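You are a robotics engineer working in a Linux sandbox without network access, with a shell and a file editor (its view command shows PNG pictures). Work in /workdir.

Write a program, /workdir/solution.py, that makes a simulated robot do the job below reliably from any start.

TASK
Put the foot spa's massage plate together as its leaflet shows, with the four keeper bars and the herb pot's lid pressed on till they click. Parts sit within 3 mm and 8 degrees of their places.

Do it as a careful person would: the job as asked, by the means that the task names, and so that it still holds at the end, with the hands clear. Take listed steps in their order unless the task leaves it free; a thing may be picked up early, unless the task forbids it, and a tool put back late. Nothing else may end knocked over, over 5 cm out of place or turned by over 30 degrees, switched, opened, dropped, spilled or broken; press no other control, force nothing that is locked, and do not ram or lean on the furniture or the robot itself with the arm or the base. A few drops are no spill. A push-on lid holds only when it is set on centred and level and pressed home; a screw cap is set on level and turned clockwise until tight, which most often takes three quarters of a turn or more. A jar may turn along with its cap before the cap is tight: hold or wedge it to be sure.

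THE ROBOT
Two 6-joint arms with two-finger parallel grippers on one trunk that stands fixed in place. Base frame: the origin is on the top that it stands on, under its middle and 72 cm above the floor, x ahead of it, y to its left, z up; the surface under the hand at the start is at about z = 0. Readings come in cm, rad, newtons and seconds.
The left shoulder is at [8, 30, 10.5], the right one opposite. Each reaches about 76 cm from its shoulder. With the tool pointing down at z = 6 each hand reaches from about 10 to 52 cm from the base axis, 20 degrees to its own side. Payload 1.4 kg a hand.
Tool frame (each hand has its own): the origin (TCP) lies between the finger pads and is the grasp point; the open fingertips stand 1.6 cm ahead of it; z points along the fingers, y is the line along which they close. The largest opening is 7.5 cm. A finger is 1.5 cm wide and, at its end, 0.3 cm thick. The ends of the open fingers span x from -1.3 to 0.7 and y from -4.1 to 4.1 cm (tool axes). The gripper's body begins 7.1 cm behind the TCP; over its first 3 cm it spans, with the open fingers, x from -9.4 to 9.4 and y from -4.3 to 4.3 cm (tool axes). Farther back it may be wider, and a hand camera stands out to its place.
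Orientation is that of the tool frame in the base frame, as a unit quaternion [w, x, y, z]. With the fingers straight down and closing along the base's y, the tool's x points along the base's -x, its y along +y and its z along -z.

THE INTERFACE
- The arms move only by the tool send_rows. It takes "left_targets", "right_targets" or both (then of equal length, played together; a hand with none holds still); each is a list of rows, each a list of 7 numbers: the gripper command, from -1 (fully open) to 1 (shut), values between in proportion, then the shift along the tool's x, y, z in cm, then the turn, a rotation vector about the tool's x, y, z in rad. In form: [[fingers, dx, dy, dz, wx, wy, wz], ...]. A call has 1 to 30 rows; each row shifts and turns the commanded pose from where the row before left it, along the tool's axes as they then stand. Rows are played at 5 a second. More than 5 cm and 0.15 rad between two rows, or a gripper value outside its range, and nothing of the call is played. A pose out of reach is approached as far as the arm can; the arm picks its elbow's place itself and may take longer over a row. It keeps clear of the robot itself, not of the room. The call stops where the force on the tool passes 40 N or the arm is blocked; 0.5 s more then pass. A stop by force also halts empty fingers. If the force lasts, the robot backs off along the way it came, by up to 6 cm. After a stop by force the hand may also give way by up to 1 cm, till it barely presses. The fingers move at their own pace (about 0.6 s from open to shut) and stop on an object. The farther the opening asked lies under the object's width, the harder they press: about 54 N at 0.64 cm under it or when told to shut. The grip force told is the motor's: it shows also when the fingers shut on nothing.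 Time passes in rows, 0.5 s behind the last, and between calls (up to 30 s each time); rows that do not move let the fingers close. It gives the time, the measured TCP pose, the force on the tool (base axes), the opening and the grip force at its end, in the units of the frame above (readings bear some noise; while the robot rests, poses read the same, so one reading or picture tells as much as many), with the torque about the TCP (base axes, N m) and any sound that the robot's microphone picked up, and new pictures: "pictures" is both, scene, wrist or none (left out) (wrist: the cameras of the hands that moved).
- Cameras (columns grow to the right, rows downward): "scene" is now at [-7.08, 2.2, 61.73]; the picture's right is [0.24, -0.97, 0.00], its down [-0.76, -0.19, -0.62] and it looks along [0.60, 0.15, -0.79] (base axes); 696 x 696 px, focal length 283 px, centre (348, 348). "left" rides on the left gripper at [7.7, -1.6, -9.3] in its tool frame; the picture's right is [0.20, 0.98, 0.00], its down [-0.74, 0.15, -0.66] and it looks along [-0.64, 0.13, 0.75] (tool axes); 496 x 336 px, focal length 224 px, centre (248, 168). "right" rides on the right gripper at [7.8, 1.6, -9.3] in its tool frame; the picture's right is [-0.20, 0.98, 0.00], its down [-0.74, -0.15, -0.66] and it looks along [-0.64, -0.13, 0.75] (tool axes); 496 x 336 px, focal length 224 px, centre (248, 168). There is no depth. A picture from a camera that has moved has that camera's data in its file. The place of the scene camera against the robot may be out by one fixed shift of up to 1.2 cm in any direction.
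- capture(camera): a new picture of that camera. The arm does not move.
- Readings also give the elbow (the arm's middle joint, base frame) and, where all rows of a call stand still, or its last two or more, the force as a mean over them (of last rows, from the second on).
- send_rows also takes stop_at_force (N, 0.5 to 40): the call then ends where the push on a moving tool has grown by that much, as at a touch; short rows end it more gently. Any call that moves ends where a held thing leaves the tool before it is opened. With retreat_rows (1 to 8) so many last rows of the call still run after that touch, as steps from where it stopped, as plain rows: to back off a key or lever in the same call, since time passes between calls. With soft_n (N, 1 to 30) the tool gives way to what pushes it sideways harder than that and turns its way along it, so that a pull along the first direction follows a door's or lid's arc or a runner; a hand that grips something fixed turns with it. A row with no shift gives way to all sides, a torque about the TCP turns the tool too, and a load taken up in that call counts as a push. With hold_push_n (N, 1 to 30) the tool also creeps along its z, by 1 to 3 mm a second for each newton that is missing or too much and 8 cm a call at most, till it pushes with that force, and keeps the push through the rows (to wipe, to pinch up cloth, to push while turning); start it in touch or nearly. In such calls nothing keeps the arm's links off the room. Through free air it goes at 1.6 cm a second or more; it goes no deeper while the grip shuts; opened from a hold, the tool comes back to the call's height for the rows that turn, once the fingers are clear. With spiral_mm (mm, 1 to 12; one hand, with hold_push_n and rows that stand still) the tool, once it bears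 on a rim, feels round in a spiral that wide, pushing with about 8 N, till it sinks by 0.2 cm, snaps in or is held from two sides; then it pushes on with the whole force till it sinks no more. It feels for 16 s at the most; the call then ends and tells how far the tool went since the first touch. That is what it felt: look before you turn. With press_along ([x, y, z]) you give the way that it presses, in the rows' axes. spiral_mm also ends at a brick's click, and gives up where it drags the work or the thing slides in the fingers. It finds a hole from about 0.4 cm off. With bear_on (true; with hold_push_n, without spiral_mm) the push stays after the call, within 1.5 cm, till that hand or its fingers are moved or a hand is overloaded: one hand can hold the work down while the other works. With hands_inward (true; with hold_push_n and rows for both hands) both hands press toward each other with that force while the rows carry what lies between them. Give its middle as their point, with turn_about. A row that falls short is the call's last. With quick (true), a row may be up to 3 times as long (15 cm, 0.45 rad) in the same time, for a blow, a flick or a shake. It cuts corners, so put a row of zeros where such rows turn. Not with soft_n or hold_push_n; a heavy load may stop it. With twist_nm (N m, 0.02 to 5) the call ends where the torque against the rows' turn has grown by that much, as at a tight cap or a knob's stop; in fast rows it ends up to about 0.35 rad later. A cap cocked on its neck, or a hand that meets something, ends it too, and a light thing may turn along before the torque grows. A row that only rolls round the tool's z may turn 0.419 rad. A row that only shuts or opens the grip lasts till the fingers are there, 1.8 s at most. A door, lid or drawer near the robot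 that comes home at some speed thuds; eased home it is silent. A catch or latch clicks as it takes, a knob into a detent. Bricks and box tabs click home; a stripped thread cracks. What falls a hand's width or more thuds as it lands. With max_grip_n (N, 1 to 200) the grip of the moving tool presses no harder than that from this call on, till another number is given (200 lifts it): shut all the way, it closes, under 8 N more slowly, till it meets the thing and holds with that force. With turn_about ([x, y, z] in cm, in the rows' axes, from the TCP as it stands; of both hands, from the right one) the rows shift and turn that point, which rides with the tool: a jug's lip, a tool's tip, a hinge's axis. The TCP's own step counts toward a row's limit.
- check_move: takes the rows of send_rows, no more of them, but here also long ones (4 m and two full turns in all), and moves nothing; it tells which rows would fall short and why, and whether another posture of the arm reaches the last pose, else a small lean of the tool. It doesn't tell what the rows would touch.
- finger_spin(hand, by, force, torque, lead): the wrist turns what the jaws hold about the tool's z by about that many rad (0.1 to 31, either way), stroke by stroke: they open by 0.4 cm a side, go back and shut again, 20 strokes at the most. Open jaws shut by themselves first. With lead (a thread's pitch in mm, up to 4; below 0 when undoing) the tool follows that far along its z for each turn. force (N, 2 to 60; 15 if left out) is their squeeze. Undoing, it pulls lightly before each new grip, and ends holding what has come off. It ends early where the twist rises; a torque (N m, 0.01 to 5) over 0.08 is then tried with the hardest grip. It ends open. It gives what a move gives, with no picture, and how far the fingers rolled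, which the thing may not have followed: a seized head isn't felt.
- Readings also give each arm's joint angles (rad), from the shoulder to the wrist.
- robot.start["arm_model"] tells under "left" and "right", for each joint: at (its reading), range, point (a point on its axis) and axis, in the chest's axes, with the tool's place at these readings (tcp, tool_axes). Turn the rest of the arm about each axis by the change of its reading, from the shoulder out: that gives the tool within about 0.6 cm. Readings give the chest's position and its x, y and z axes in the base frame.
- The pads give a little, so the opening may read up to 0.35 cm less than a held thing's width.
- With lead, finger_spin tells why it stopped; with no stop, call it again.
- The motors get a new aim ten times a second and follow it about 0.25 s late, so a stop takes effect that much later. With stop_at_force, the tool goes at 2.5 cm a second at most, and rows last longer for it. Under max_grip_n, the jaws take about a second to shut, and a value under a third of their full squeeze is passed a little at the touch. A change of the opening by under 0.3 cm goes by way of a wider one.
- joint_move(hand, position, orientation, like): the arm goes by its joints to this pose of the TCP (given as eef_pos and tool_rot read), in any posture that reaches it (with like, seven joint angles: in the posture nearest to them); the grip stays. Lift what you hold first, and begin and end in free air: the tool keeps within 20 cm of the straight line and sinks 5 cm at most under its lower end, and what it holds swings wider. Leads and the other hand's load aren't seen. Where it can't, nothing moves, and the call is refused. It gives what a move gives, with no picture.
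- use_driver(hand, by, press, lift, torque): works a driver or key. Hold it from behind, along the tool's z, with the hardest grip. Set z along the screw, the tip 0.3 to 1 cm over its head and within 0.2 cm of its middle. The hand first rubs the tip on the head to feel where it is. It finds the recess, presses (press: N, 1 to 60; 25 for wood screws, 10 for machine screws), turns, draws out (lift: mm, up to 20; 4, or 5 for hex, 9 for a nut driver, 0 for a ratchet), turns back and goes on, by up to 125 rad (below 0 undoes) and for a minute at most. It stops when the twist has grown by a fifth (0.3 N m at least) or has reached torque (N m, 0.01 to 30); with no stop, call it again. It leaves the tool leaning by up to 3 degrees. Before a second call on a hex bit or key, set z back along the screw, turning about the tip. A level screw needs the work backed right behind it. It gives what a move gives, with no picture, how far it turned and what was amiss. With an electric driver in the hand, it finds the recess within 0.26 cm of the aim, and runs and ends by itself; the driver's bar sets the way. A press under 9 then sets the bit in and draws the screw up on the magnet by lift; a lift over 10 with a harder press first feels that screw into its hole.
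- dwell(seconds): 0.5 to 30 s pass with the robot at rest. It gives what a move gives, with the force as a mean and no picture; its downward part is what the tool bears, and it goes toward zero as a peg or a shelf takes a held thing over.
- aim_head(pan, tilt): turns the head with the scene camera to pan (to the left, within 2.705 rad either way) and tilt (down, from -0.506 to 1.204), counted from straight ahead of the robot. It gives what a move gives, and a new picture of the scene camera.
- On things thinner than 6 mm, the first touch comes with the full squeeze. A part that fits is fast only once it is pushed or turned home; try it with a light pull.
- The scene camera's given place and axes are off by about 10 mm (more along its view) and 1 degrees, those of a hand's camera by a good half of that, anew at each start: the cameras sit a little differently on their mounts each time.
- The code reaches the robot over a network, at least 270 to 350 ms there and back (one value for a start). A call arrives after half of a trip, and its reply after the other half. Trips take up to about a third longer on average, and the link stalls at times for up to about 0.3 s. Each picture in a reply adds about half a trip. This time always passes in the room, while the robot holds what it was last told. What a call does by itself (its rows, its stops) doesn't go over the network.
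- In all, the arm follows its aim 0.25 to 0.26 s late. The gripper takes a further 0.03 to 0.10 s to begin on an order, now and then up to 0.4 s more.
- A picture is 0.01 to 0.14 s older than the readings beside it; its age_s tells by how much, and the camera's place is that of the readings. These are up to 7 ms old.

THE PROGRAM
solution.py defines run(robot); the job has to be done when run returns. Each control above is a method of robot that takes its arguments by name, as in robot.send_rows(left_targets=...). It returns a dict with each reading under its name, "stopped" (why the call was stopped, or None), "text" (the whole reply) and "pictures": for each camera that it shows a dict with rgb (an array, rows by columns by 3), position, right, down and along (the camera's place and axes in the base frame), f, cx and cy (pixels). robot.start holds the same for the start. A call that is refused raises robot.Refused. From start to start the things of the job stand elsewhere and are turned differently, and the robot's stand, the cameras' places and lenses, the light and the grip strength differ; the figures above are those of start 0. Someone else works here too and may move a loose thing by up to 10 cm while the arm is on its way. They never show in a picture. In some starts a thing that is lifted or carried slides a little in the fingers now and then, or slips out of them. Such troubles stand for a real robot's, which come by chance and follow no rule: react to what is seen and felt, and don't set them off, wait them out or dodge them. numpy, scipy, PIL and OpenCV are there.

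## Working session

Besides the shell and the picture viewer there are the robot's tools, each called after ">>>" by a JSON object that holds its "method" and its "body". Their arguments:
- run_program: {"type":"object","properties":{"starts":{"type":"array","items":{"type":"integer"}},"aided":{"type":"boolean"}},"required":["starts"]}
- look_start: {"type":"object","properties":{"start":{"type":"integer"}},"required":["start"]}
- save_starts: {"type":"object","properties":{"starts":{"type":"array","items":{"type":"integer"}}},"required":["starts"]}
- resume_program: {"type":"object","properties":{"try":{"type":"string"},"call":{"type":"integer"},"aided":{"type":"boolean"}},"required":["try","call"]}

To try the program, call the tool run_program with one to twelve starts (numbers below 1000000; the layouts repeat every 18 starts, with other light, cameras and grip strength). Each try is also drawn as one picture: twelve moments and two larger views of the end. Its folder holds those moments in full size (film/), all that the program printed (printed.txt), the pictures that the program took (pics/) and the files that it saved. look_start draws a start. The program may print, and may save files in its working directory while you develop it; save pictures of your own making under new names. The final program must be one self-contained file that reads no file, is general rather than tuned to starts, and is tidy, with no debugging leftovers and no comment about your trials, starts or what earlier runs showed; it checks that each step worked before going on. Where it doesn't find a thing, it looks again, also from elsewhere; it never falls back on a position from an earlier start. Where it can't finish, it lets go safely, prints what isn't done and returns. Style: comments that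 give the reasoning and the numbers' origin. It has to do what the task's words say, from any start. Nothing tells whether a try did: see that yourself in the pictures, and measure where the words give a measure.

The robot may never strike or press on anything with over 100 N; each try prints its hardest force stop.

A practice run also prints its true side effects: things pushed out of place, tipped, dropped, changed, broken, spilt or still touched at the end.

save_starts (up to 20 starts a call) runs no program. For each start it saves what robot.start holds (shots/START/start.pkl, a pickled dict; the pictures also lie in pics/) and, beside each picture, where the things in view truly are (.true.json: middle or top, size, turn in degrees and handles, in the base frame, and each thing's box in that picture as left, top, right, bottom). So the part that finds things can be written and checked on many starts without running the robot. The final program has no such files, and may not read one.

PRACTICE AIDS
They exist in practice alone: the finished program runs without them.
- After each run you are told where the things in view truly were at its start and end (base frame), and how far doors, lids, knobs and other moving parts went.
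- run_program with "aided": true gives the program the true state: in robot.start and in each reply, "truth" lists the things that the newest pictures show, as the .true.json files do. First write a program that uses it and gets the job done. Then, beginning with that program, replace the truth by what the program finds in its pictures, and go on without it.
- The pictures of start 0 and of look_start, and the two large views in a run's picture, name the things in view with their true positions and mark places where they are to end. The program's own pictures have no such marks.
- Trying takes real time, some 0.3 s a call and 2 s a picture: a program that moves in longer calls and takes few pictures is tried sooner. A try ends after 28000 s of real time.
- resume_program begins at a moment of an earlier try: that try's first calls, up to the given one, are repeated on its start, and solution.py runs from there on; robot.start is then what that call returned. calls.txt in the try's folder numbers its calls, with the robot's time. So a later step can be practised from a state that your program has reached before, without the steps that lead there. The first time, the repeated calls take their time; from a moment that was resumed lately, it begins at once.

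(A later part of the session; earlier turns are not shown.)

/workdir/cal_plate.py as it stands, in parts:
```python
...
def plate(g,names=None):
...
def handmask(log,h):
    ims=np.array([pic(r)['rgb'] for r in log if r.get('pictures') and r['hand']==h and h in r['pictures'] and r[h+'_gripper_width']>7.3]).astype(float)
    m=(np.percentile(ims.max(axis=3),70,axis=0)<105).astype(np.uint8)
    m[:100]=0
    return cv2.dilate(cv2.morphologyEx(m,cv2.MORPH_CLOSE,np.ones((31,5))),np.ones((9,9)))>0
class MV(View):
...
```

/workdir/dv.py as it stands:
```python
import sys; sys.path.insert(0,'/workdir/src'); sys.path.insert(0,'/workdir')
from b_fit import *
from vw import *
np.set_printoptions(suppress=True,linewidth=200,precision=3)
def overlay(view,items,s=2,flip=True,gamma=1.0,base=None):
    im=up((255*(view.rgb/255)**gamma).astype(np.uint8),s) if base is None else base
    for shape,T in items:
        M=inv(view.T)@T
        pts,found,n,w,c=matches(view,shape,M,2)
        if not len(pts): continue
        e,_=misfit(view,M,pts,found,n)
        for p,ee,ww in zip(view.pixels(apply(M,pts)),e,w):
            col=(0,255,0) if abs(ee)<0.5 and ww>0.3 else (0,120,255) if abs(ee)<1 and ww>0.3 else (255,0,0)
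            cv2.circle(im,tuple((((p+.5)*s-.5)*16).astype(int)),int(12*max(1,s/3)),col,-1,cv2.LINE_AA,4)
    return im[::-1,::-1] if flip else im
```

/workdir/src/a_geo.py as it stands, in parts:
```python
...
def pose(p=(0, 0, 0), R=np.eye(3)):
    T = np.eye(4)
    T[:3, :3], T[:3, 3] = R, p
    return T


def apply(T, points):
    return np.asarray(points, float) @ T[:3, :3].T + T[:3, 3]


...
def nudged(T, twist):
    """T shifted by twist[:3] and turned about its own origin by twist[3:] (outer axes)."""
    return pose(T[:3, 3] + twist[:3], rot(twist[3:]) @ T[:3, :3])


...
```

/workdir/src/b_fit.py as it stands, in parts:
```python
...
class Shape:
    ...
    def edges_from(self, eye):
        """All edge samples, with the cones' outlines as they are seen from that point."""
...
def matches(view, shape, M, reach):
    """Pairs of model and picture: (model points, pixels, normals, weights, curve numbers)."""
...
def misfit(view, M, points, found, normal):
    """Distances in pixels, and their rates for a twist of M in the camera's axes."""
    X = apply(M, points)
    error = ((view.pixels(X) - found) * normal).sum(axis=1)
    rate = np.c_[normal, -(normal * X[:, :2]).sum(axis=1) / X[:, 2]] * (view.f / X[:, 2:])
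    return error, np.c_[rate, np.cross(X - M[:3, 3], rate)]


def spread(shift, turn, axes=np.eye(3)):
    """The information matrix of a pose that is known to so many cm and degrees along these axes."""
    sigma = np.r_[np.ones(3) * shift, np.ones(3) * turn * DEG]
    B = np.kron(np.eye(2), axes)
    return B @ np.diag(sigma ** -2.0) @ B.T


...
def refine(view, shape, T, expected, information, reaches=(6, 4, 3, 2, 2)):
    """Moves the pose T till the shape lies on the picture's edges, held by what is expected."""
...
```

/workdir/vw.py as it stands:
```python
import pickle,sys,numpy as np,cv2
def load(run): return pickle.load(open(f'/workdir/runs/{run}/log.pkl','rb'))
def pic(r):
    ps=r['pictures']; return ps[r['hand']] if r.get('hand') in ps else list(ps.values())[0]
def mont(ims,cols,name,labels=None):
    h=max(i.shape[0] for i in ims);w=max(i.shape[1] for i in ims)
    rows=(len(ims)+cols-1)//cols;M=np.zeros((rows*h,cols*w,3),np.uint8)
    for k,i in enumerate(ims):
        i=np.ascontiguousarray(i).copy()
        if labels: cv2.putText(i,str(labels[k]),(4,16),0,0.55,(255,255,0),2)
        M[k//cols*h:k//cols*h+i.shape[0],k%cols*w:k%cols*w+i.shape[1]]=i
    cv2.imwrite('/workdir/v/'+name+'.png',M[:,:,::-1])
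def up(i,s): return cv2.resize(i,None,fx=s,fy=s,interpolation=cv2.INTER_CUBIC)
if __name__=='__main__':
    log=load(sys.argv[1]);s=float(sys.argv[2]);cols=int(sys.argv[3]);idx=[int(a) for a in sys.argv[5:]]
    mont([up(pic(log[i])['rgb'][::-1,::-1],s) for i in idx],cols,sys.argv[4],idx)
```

View /workdir/v/a.png

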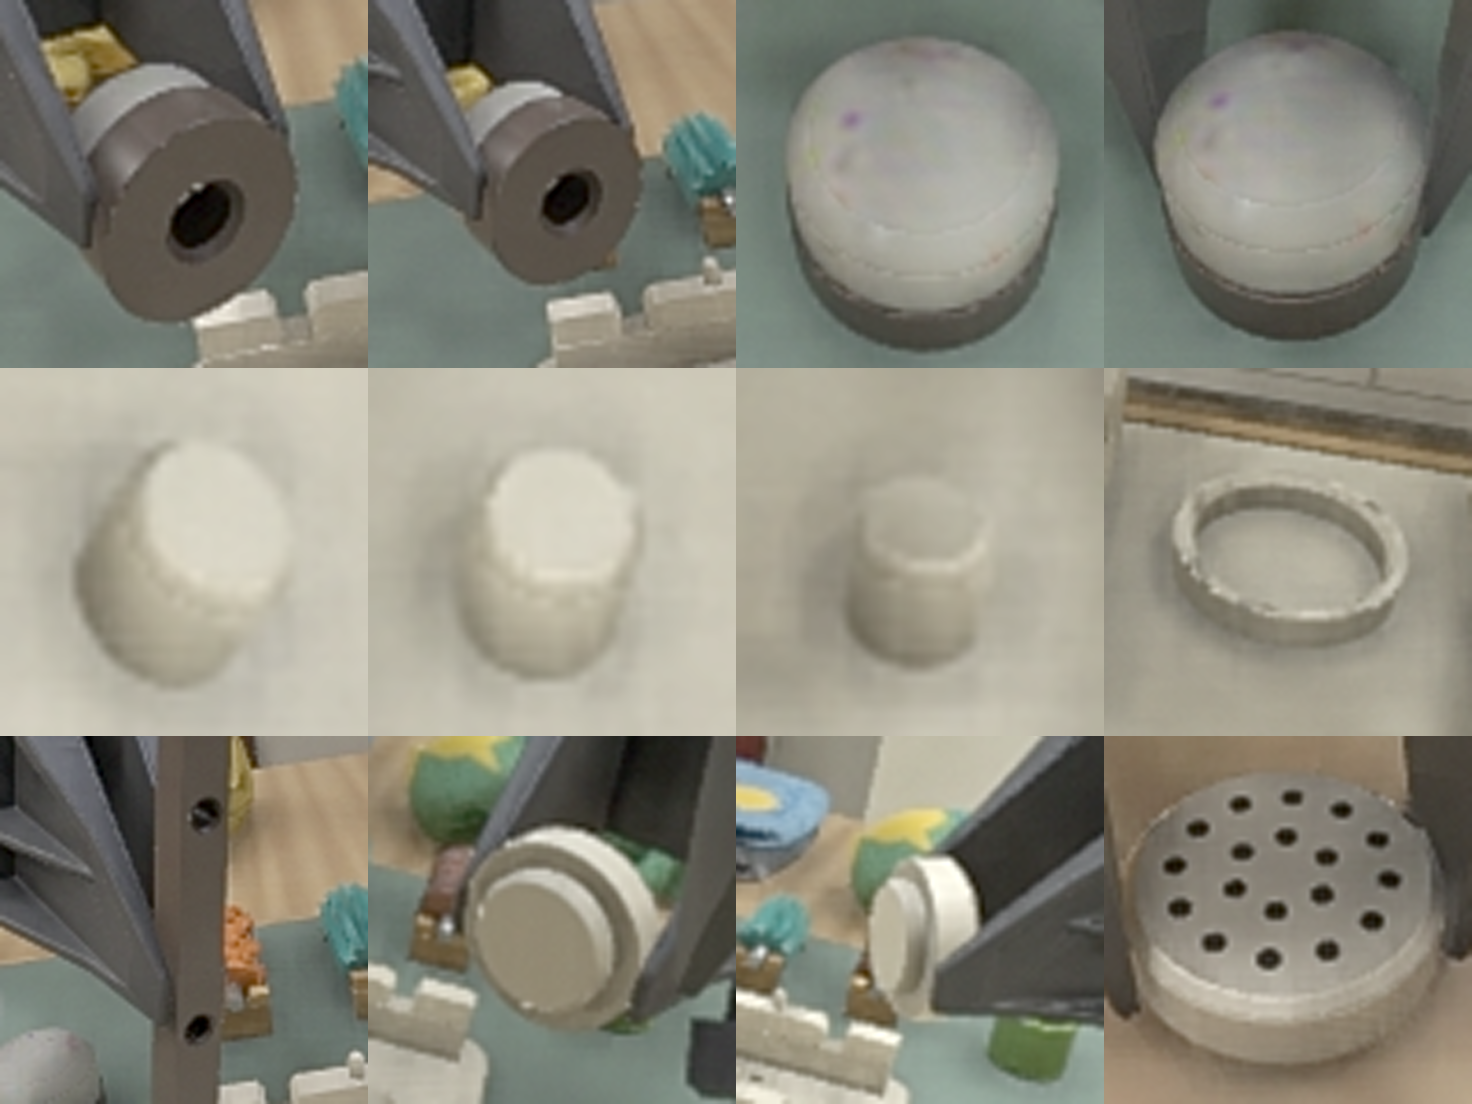

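```bash
cd /workdir; sed -i "s/r\[h+'_gripper_width'\]>7.3/r.get(h+'_gripper_width',0)>7.3/" cal_plate.py; sed -i '1i import os; os.environ["OMP_NUM_THREADS"]="1"; os.environ["OPENBLAS_NUM_THREADS"]="1"' dv.py; cat >> cal_plate.py <<'E'
    mont([overlay(data[k][2],[(S,data[k][3])],1.5) for k in (1,4,9,15,17,20)],2,'a')
E
time python3 cal_plate.py | tail -5
```

```text
004_start0 32 0.51 547 [ 0.585  1.021 -0.225  0.213 -2.867  1.939]
005_start3 1 0.47 439 [-0.213  0.032  0.374  3.004  2.767  4.236]
005_start3 2 0.41 455 [0.062 0.092 0.236 4.458 2.174 4.112]
005_start3 3 0.42 465 [-0.116  0.52  -0.116  1.837  2.269  4.317]
005_start3 4 0.6 343 [0.004 1.458 0.883 3.379 4.48  4.835]
real	0m46.291s
user	0m44.584s
sys	0m0.860s
```

View /workdir/v/a.png

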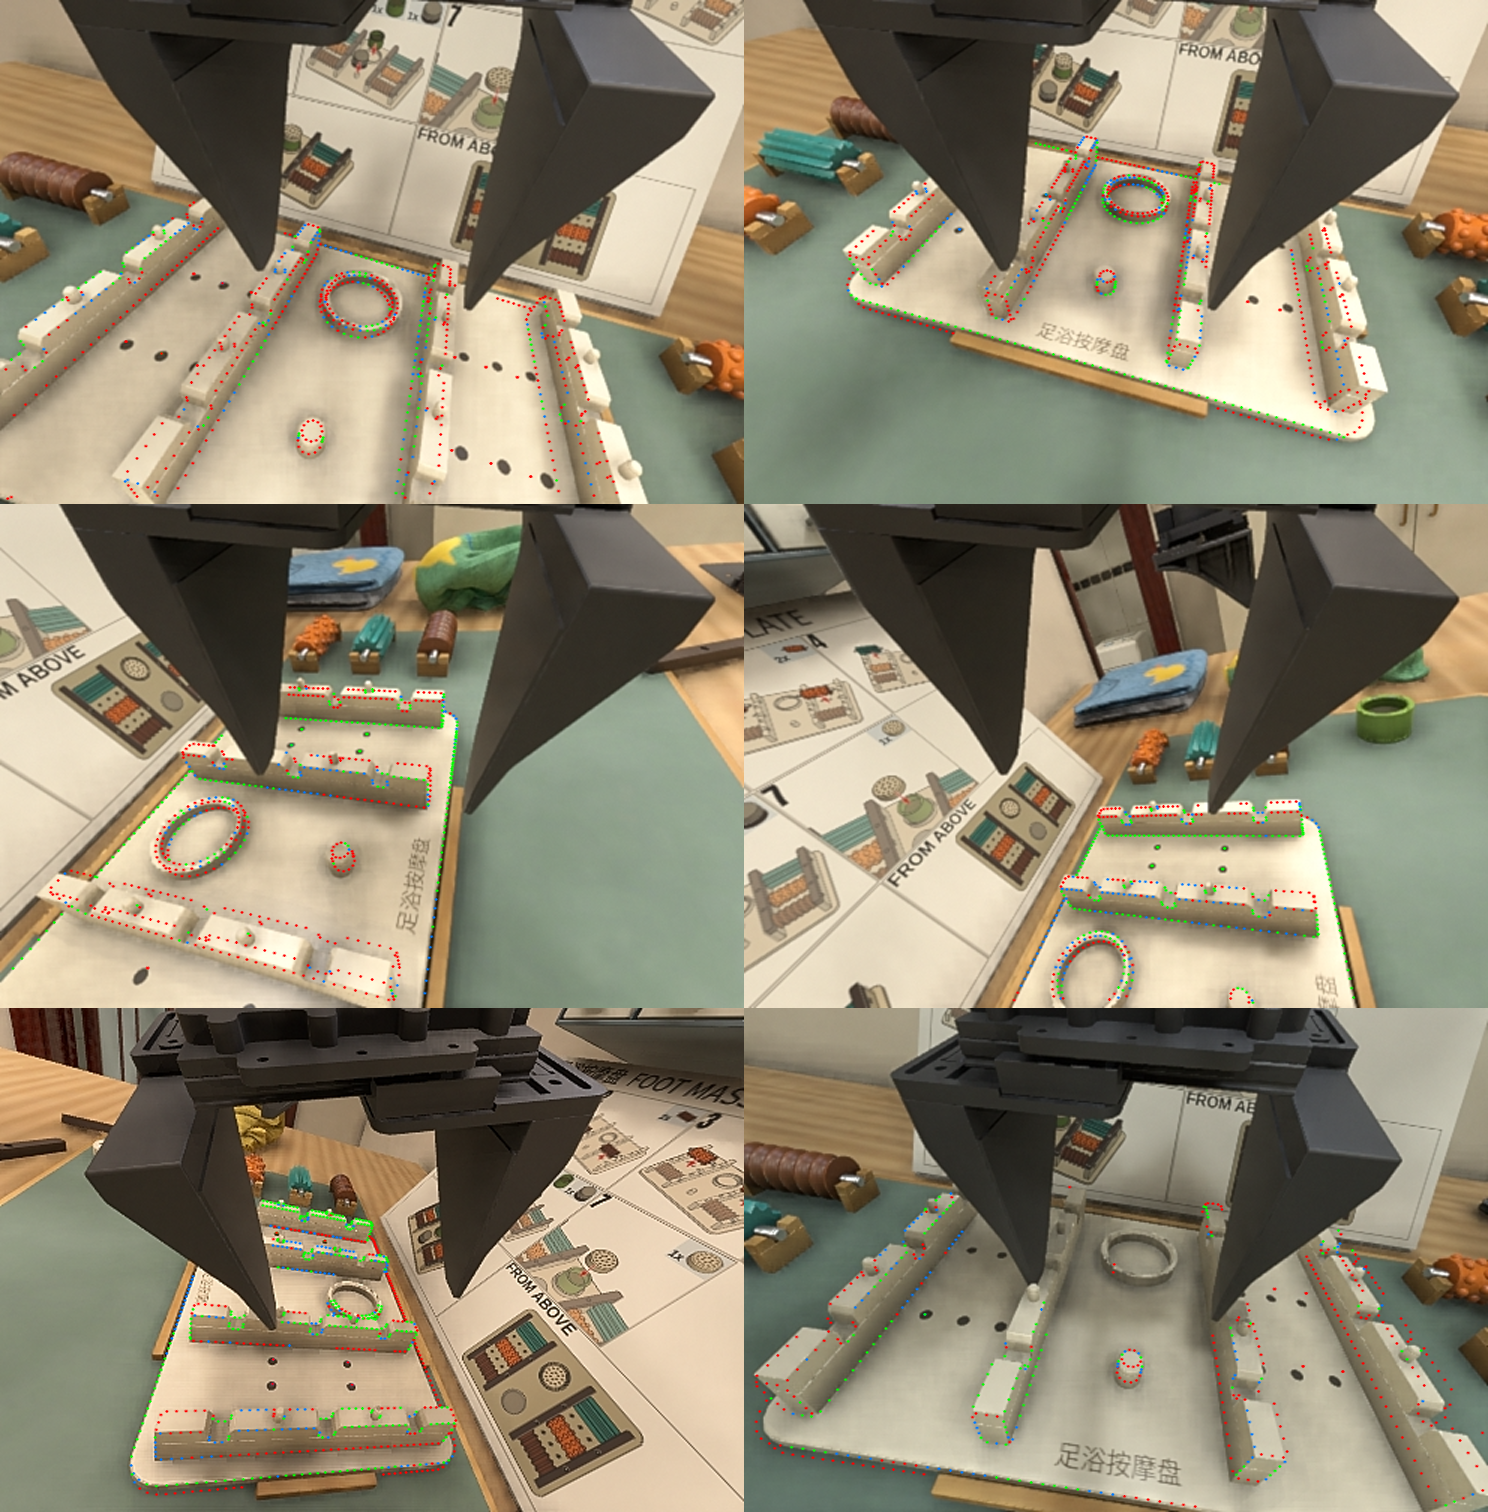

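```bash
cd /workdir; cat > ba.py <<'E'
from dv import *
from scipy.optimize import least_squares
def ba(make,G,free,items,reach,lens=False,iters=2,names=None,prior=0.15,verbose=True):
    """items: list of dict(view, M, cam key, optional ctx). Optimises G[free], each M and optionally lens."""
    G=dict(G)
    for it in range(iters):
        S=make(G);Sd=[make({**G,k:G[k]+1e-3}) for k in free]
        keys=sorted({i['cam'] for i in items});ng=len(free)+(3*len(keys) if lens else 0)
        Hs=np.zeros((ng,ng));bs=np.zeros(ng);st=[];stats={}
        for I in items:
            v,M=I['view'],I['M'];eye=inv(M)[:3,3]
            pts,found,n,w,c=matches(v,S,M,reach)
            def allp(s): return np.vstack([s.edges_from(eye)[:,:3],s.spots[:,:3]])
            A=allp(S);idx=np.abs(pts[:,None]-A[None]).sum(2).argmin(1)
            e,rate=misfit(v,M,pts,found,n)
            Jg=[(misfit(v,M,allp(s)[idx],found,n)[0]-e)/1e-3 for s in Sd]
            if lens:
                X=apply(M,pts);xy=X[:,:2]/X[:,2:];r2=(xy**2).sum(1)
                for k in keys:
                    on=1.0*(k==I['cam']);d=(xy*n).sum(1)*v.f
                    Jg+=[on*d*r2,on*d,on*d*r2*r2]
            Jg=np.array(Jg).T.reshape(len(e),ng)
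            ww=w/(1+(e/(0.3*reach))**2)**2
            Hp=rate.T@(ww[:,None]*rate)+I.get('info',1e-3*np.eye(6));Hpg=rate.T@(ww[:,None]*Jg);bp=-rate.T@(ww*e)
            Hs+=Jg.T@(ww[:,None]*Jg)-Hpg.T@np.linalg.solve(Hp,Hpg);bs+=-Jg.T@(ww*e)-Hpg.T@np.linalg.solve(Hp,bp)
            st.append((Hp,Hpg,bp));I['share']=np.mean(np.minimum(w,1)*(np.abs(e)<1))
            if names is not None:
                for cc,ee,w1 in zip(c,e,w): stats.setdefault('spot' if cc<0 else names[int(cc)],[]).append((ee,min(w1,1)))
        reg=np.ones(ng)/prior**2
        if lens: reg[len(free):]=np.tile([1e2,1e2,1e9],len(keys))
        dg=np.linalg.solve(Hs+np.diag(reg),bs)
        for k,d in zip(free,dg): G[k]+=d
        if lens:
            for I in items:
                j=len(free)+3*keys.index(I['cam']);v=I['view'];v.k1+=dg[j];v.f*=1+dg[j+1]
        for I,(Hp,Hpg,bp) in zip(items,st): I['M']=nudged(I['M'],np.linalg.solve(Hp,bp-Hpg@dg))
    if verbose:
        print({k:round(float(G[k]),3) for k in free});print('share',np.array([I['share'] for I in items]).round(2))
        if lens: print({I['cam']:(round(I['view'].k1,4),round(I['view'].f,1)) for I in items})
        for k,a in stats.items():
            a=np.array(a);g=a[(a[:,1]>.3)&(np.abs(a[:,0])<1.5)];print(f'   {k:10s} n={len(a)} w={a[:,1].mean():.2f} good={len(g)/len(a):.2f} bias={g[:,0].mean():.2f} sd={g[:,0].std():.2f}')
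    return G
E
cat > /tmp/c1.py <<'E'
import sys; sys.path.insert(0,'/workdir')
from cal_plate import *; from ba import *
class LV(MV):
    k1=0.
    def pixels(s,p):
        xy=p[...,:2]/np.maximum(p[...,2:],0.1);r2=np.minimum((xy**2).sum(-1,keepdims=True),3)
        return s.f*xy*(1+s.k1*r2)+s.centre
log=load('004_start0');masks={h:handmask(log,h) for h in ('left','right')}
P=pose((45.3,11,.9));items=[]
for i,d in ((12,[-1.48,-.83,-.83,-2.54,-2.5,3.46]),(31,[.36,.09,1.69,-1.88,-1.24,2.39]),(9,[-.3,-1.07,-1.38,-2.32,-3.44,3.76])):
    v=LV(pic(log[i]));v.mask=masks[log[i]['hand']];v.T=nudged(v.told,np.array(d)*[1,1,1,DEG,DEG,DEG]);items.append(dict(view=v,M=inv(v.T)@P,cam=log[i]['hand']))
free=[k for k in G if k not in ('L','z0')]
g=dict(G);g['zb']=.76
for reach in (5,4,3,2): g=ba(plate,g,free,items,reach,True,3)
S=plate(g);ims=[]
for I in items: I['view'].T=P@inv(I['M']);ims.append(overlay(I['view'],[(S,P)],3)[450:])
mont(ims,1,'a')
E
python3 /tmp/c1.py
```

```text
{'Yo': 11.503, 'Yi': 4.489, 'w': 0.999, 'zt': 2.766, 'zb': 0.365, 'Yc': 7.997, 'd': 1.814, 'xd': 2.507, 'xs': 5.012, 'sw': 0.424, 'sc': 0.6, 'zs': 1.793, 'xpost': -4.023, 'rp': 0.578, 'zpost': 1.521, 'xr': 3.985, 'zr': 1.074, 'ro': 2.325, 'ri': 1.947, 'W': 13.013, 'D': 8.486, 'rc': 1.465, 'xp': 2.51, 'rpeg': 0.244}
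share [0.87 0.87 0.67]
{'left': (np.float64(-0.0027), np.float64(222.7)), 'right': (np.float64(0.0012), np.float64(223.3))}
{'Yo': 11.52, 'Yi': 4.504, 'w': 0.997, 'zt': 2.796, 'zb': 0.396, 'Yc': 8.009, 'd': 1.814, 'xd': 2.505, 'xs': 5.014, 'sw': 0.426, 'sc': 0.6, 'zs': 1.824, 'xpost': -4.016, 'rp': 0.582, 'zpost': 1.551, 'xr': 4.014, 'zr': 1.093, 'ro': 2.315, 'ri': 1.948, 'W': 13.025, 'D': 8.49, 'rc': 1.474, 'xp': 2.51, 'rpeg': 0.245}
share [0.87 0.87 0.82]
{'left': (np.float64(-0.0032), np.float64(223.0)), 'right': (np.float64(0.0019), np.float64(223.2))}
{'Yo': 11.523, 'Yi': 4.505, 'w': 0.998, 'zt': 2.821, 'zb': 0.423, 'Yc': 8.013, 'd': 1.814, 'xd': 2.506, 'xs': 5.015, 'sw': 0.427, 'sc': 0.6, 'zs': 1.849, 'xpost': -4.016, 'rp': 0.583, 'zpost': 1.579, 'xr': 4.018, 'zr': 1.108, 'ro': 2.31, 'ri': 1.945, 'W': 13.032, 'D': 8.489, 'rc': 1.47, 'xp': 2.51, 'rpeg': 0.245}
share [0.86 0.9  0.82]
{'left': (np.float64(-0.0033), np.float64(223.1)), 'right': (np.float64(0.004), np.float64(223.5))}
{'Yo': 11.524, 'Yi': 4.506, 'w': 1.0, 'zt': 2.824, 'zb': 0.429, 'Yc': 8.015, 'd': 1.813, 'xd': 2.507, 'xs': 5.015, 'sw': 0.428, 'sc': 0.6, 'zs': 1.853, 'xpost': -4.016, 'rp': 0.583, 'zpost': 1.583, 'xr': 4.022, 'zr': 1.098, 'ro': 2.303, 'ri': 1.942, 'W': 13.037, 'D': 8.488, 'rc': 1.462, 'xp': 2.51, 'rpeg': 0.246}
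share [0.86 0.9  0.82]
{'left': (np.float64(-0.0036), np.float64(223.1)), 'right': (np.float64(0.0039), np.float64(223.4))}
```

View /workdir/v/a.png

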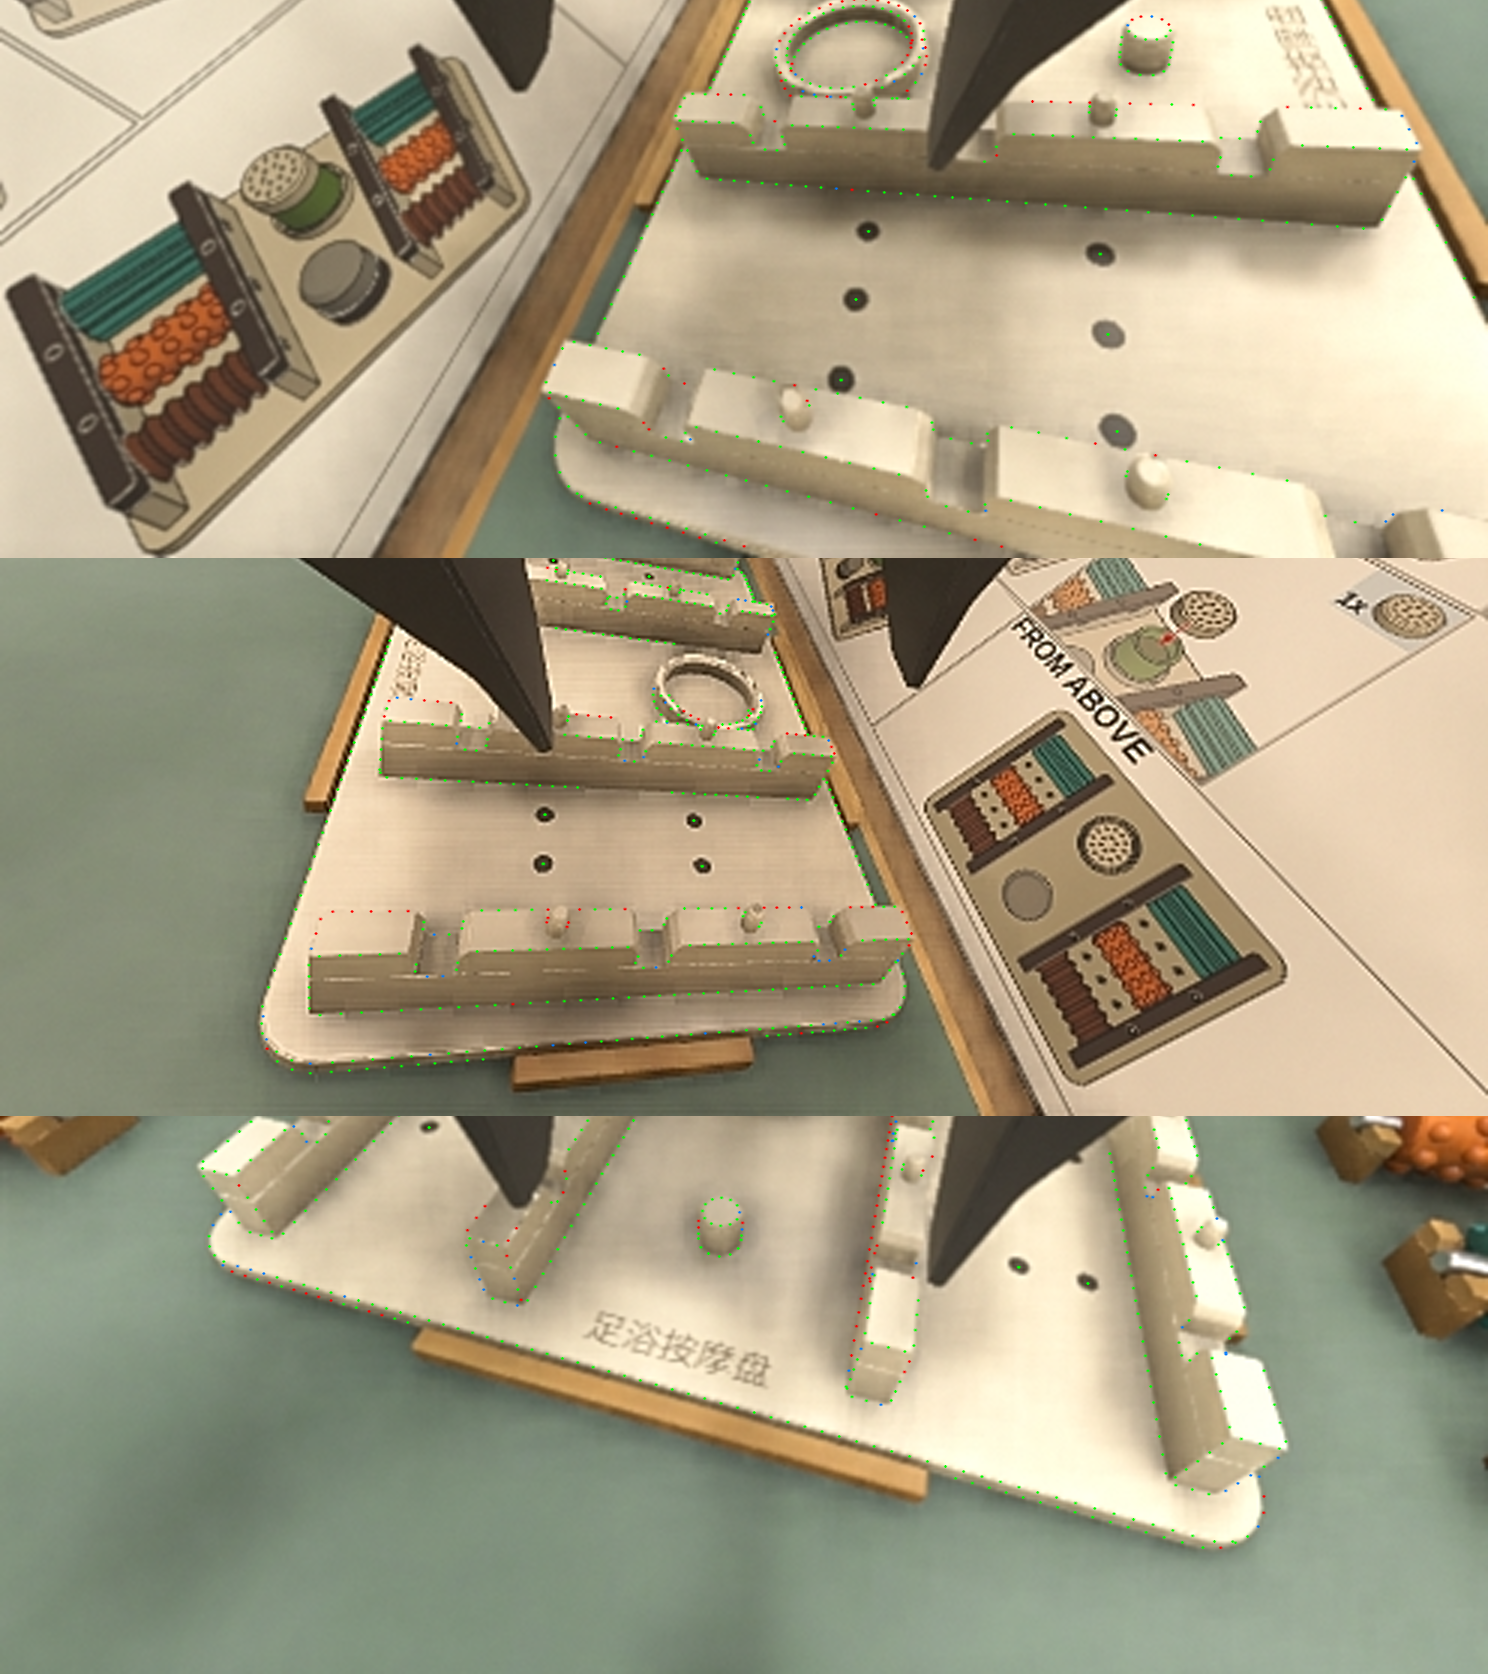

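```bash
cd /workdir; sed -i 's/^G=dict.*/G=dict(Yo=11.5,Yi=4.5,w=1.0,zt=2.9,zb=0.5,Yc=8.0,d=1.8,xd=2.5,L=7.5,xs=5.0,sw=0.42,sc=0.62,zs=1.93,xpost=-4,rp=0.58,zpost=1.7,xr=4,zr=1.2,ro=2.3,ri=1.95,W=13,D=8.5,rc=1.5,xp=2.5,rpeg=0.25,z0=0.05)/' cal_plate.py; sed -i 's/    m\[:100\]=0/    m[:100]=0; m[:, :60]=0/; s/ims.max(axis=3),70,axis=0)<105/ims.max(axis=3),85,axis=0)<105/' cal_plate.py; python3 cal_plate.py; cat > /tmp/c2.py <<'E'
import sys; sys.path.insert(0,'/workdir')
from cal_plate import *; from ba import *
items=[];logs={}
for run,i,T,mask,P in pickle.load(open('cal0.pkl','rb')):
    log=logs.setdefault(run,load(run));v=MV(pic(log[i]));v.mask=mask;v.T=T;items.append(dict(view=v,M=inv(T)@P,cam=0))
names=[];plate(G,names);S=plate(G)
items=[I for I in items if refine(I['view'],S,I['view'].T@I['M'],I['view'].T@I['M'],spread(3,8),(2,)).share>0.7]
g=ba(plate,G,[k for k in G if k not in ('Yo','zb')],items,2,False,4,names)
E
python3 /tmp/c2.py
```

```text
004_start0 5 0.81 544 [-0.075 -0.883 -1.299 -1.632 -3.919  3.896]
004_start0 6 0.45 667 [-0.368 -0.902 -0.477 -4.019 -3.149  3.075]
004_start0 7 0.71 560 [-0.432 -1.292 -0.702 -3.633 -2.668  2.943]
004_start0 8 0.75 661 [-0.318 -1.361 -0.982 -3.309 -2.728  3.553]
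004_start0 9 0.62 738 [-0.254 -0.726 -0.961 -3.659 -2.876  3.132]
004_start0 10 0.39 708 [-0.174  0.058 -0.352 -5.041 -1.958  3.163]
004_start0 11 0.86 771 [-1.696 -0.751 -0.975 -1.333 -2.972  4.127]
004_start0 12 0.85 621 [-1.419 -0.836 -0.823 -2.037 -2.325  3.359]
004_start0 13 0.87 846 [-1.607 -0.689 -1.066 -1.683 -2.892  3.936]
004_start0 14 0.85 634 [-1.761 -0.993 -1.174 -2.1   -2.597  3.44 ]
004_start0 15 0.51 556 [-0.644 -0.906 -1.141 -2.583 -0.483  1.812]
004_start0 16 0.82 466 [-1.487 -1.011 -0.849 -2.487 -1.858  3.204]
004_start0 17 0.87 255 [-1.525 -1.132 -0.867 -2.863 -1.563  3.014]
004_start0 18 0.42 303 [ 0.069 -1.137 -0.927 -2.31   2.243 -0.884]
004_start0 19 0.48 419 [-0.973 -0.186 -0.809 -4.048 -0.187  2.091]
004_start0 20 0.89 449 [-1.503 -1.222 -0.799 -2.782 -1.701  3.422]
004_start0 21 0.83 681 [-0.861 -1.384 -1.072 -2.546 -3.01   3.206]
004_start0 31 0.9 727 [-0.082  0.117  1.498 -2.064 -2.304  1.888]
004_start0 32 0.74 626 [ 0.128  0.004  0.977 -1.387 -2.545  2.102]
005_start3 1 0.87 565 [-0.286  0.284  0.436  2.282  2.875  3.998]
005_start3 2 0.87 575 [-0.077  0.442  0.44   2.652  2.103  4.456]
005_start3 3 0.63 581 [-0.382  0.911  0.855  3.373  2.535  4.671]
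005_start3 4 0.86 539 [-0.301  1.599  0.699  3.346  2.7    4.677]
{'Yi': 4.499, 'w': 0.993, 'zt': 2.883, 'Yc': 8.0, 'd': 1.802, 'xd': 2.501, 'L': 7.485, 'xs': 4.999, 'sw': 0.427, 'sc': 0.62, 'zs': 1.913, 'xpost': -4.004, 'rp': 0.585, 'zpost': 1.654, 'xr': 4.0, 'zr': 1.173, 'ro': 2.303, 'ri': 1.945, 'W': 12.978, 'D': 8.475, 'rc': 1.472, 'xp': 2.501, 'rpeg': 0.244, 'z0': 0.034}
share [0.81 0.78 0.8  0.87 0.86 0.87 0.86 0.83 0.88 0.88 0.83 0.91 0.75 0.87 0.88 0.84 0.86]
   foot       n=1660 w=0.85 good=0.86 bias=0.02 sd=0.28
   corner     n=530 w=0.90 good=0.91 bias=-0.03 sd=0.43
   top        n=2679 w=0.89 good=0.90 bias=0.09 sd=0.29
   topend     n=246 w=0.88 good=0.88 bias=0.31 sd=0.42
   slotside   n=815 w=0.88 good=0.90 bias=0.01 sd=0.47
   slotfloor  n=405 w=0.93 good=0.95 bias=0.00 sd=0.41
   rimtop     n=1244 w=0.98 good=0.98 bias=-0.04 sd=0.35
   rimtopc    n=139 w=0.97 good=0.96 bias=-0.01 sd=0.48
   ringo      n=400 w=0.89 good=0.88 bias=0.18 sd=0.72
   ringi      n=395 w=0.94 good=0.93 bias=-0.08 sd=0.48
   ringfoot   n=204 w=0.81 good=0.79 bias=-0.12 sd=0.46
   ringfooti  n=191 w=0.86 good=0.85 bias=0.09 sd=0.30
   posttop    n=150 w=0.76 good=0.80 bias=0.03 sd=0.57
   peg        n=392 w=0.91 good=0.92 bias=-0.03 sd=0.42
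   postside   n=71 w=0.86 good=0.89 bias=-0.13 sd=0.40
   spot       n=218 w=1.00 good=0.99 bias=-0.06 sd=0.15
   postfoot   n=80 w=0.98 good=0.99 bias=0.04 sd=0.28
   footend    n=71 w=0.89 good=0.87 bias=0.31 sd=0.50
   rimfoot    n=192 w=1.00 good=0.99 bias=-0.31 sd=0.57
   rimfootc   n=41 w=0.97 good=0.83 bias=-0.08 sd=0.76
```

```bash
cd /workdir; python3 - <<'E'
from dv import *
log=load('005_start3')
def g(a): return (255*np.clip(a/160.,0,1)**0.7).astype(np.uint8)
def grid(im,s):
    im=np.ascontiguousarray(im)
    return im
mont([up(g(pic(log[i])['rgb'][::-1,::-1][:230]),3) for i in (54,61)],1,'a')
mont([up(g(pic(log[i])['rgb'][::-1,::-1][:230]),3) for i in (56,58)],1,'b')
mont([up(g(pic(log[i])['rgb'][::-1,::-1][y:y+190,x:x+150]),5) for i,x,y in ((28,130,110),(47,240,90))],2,'c')
E
```

```text
(no output)
```

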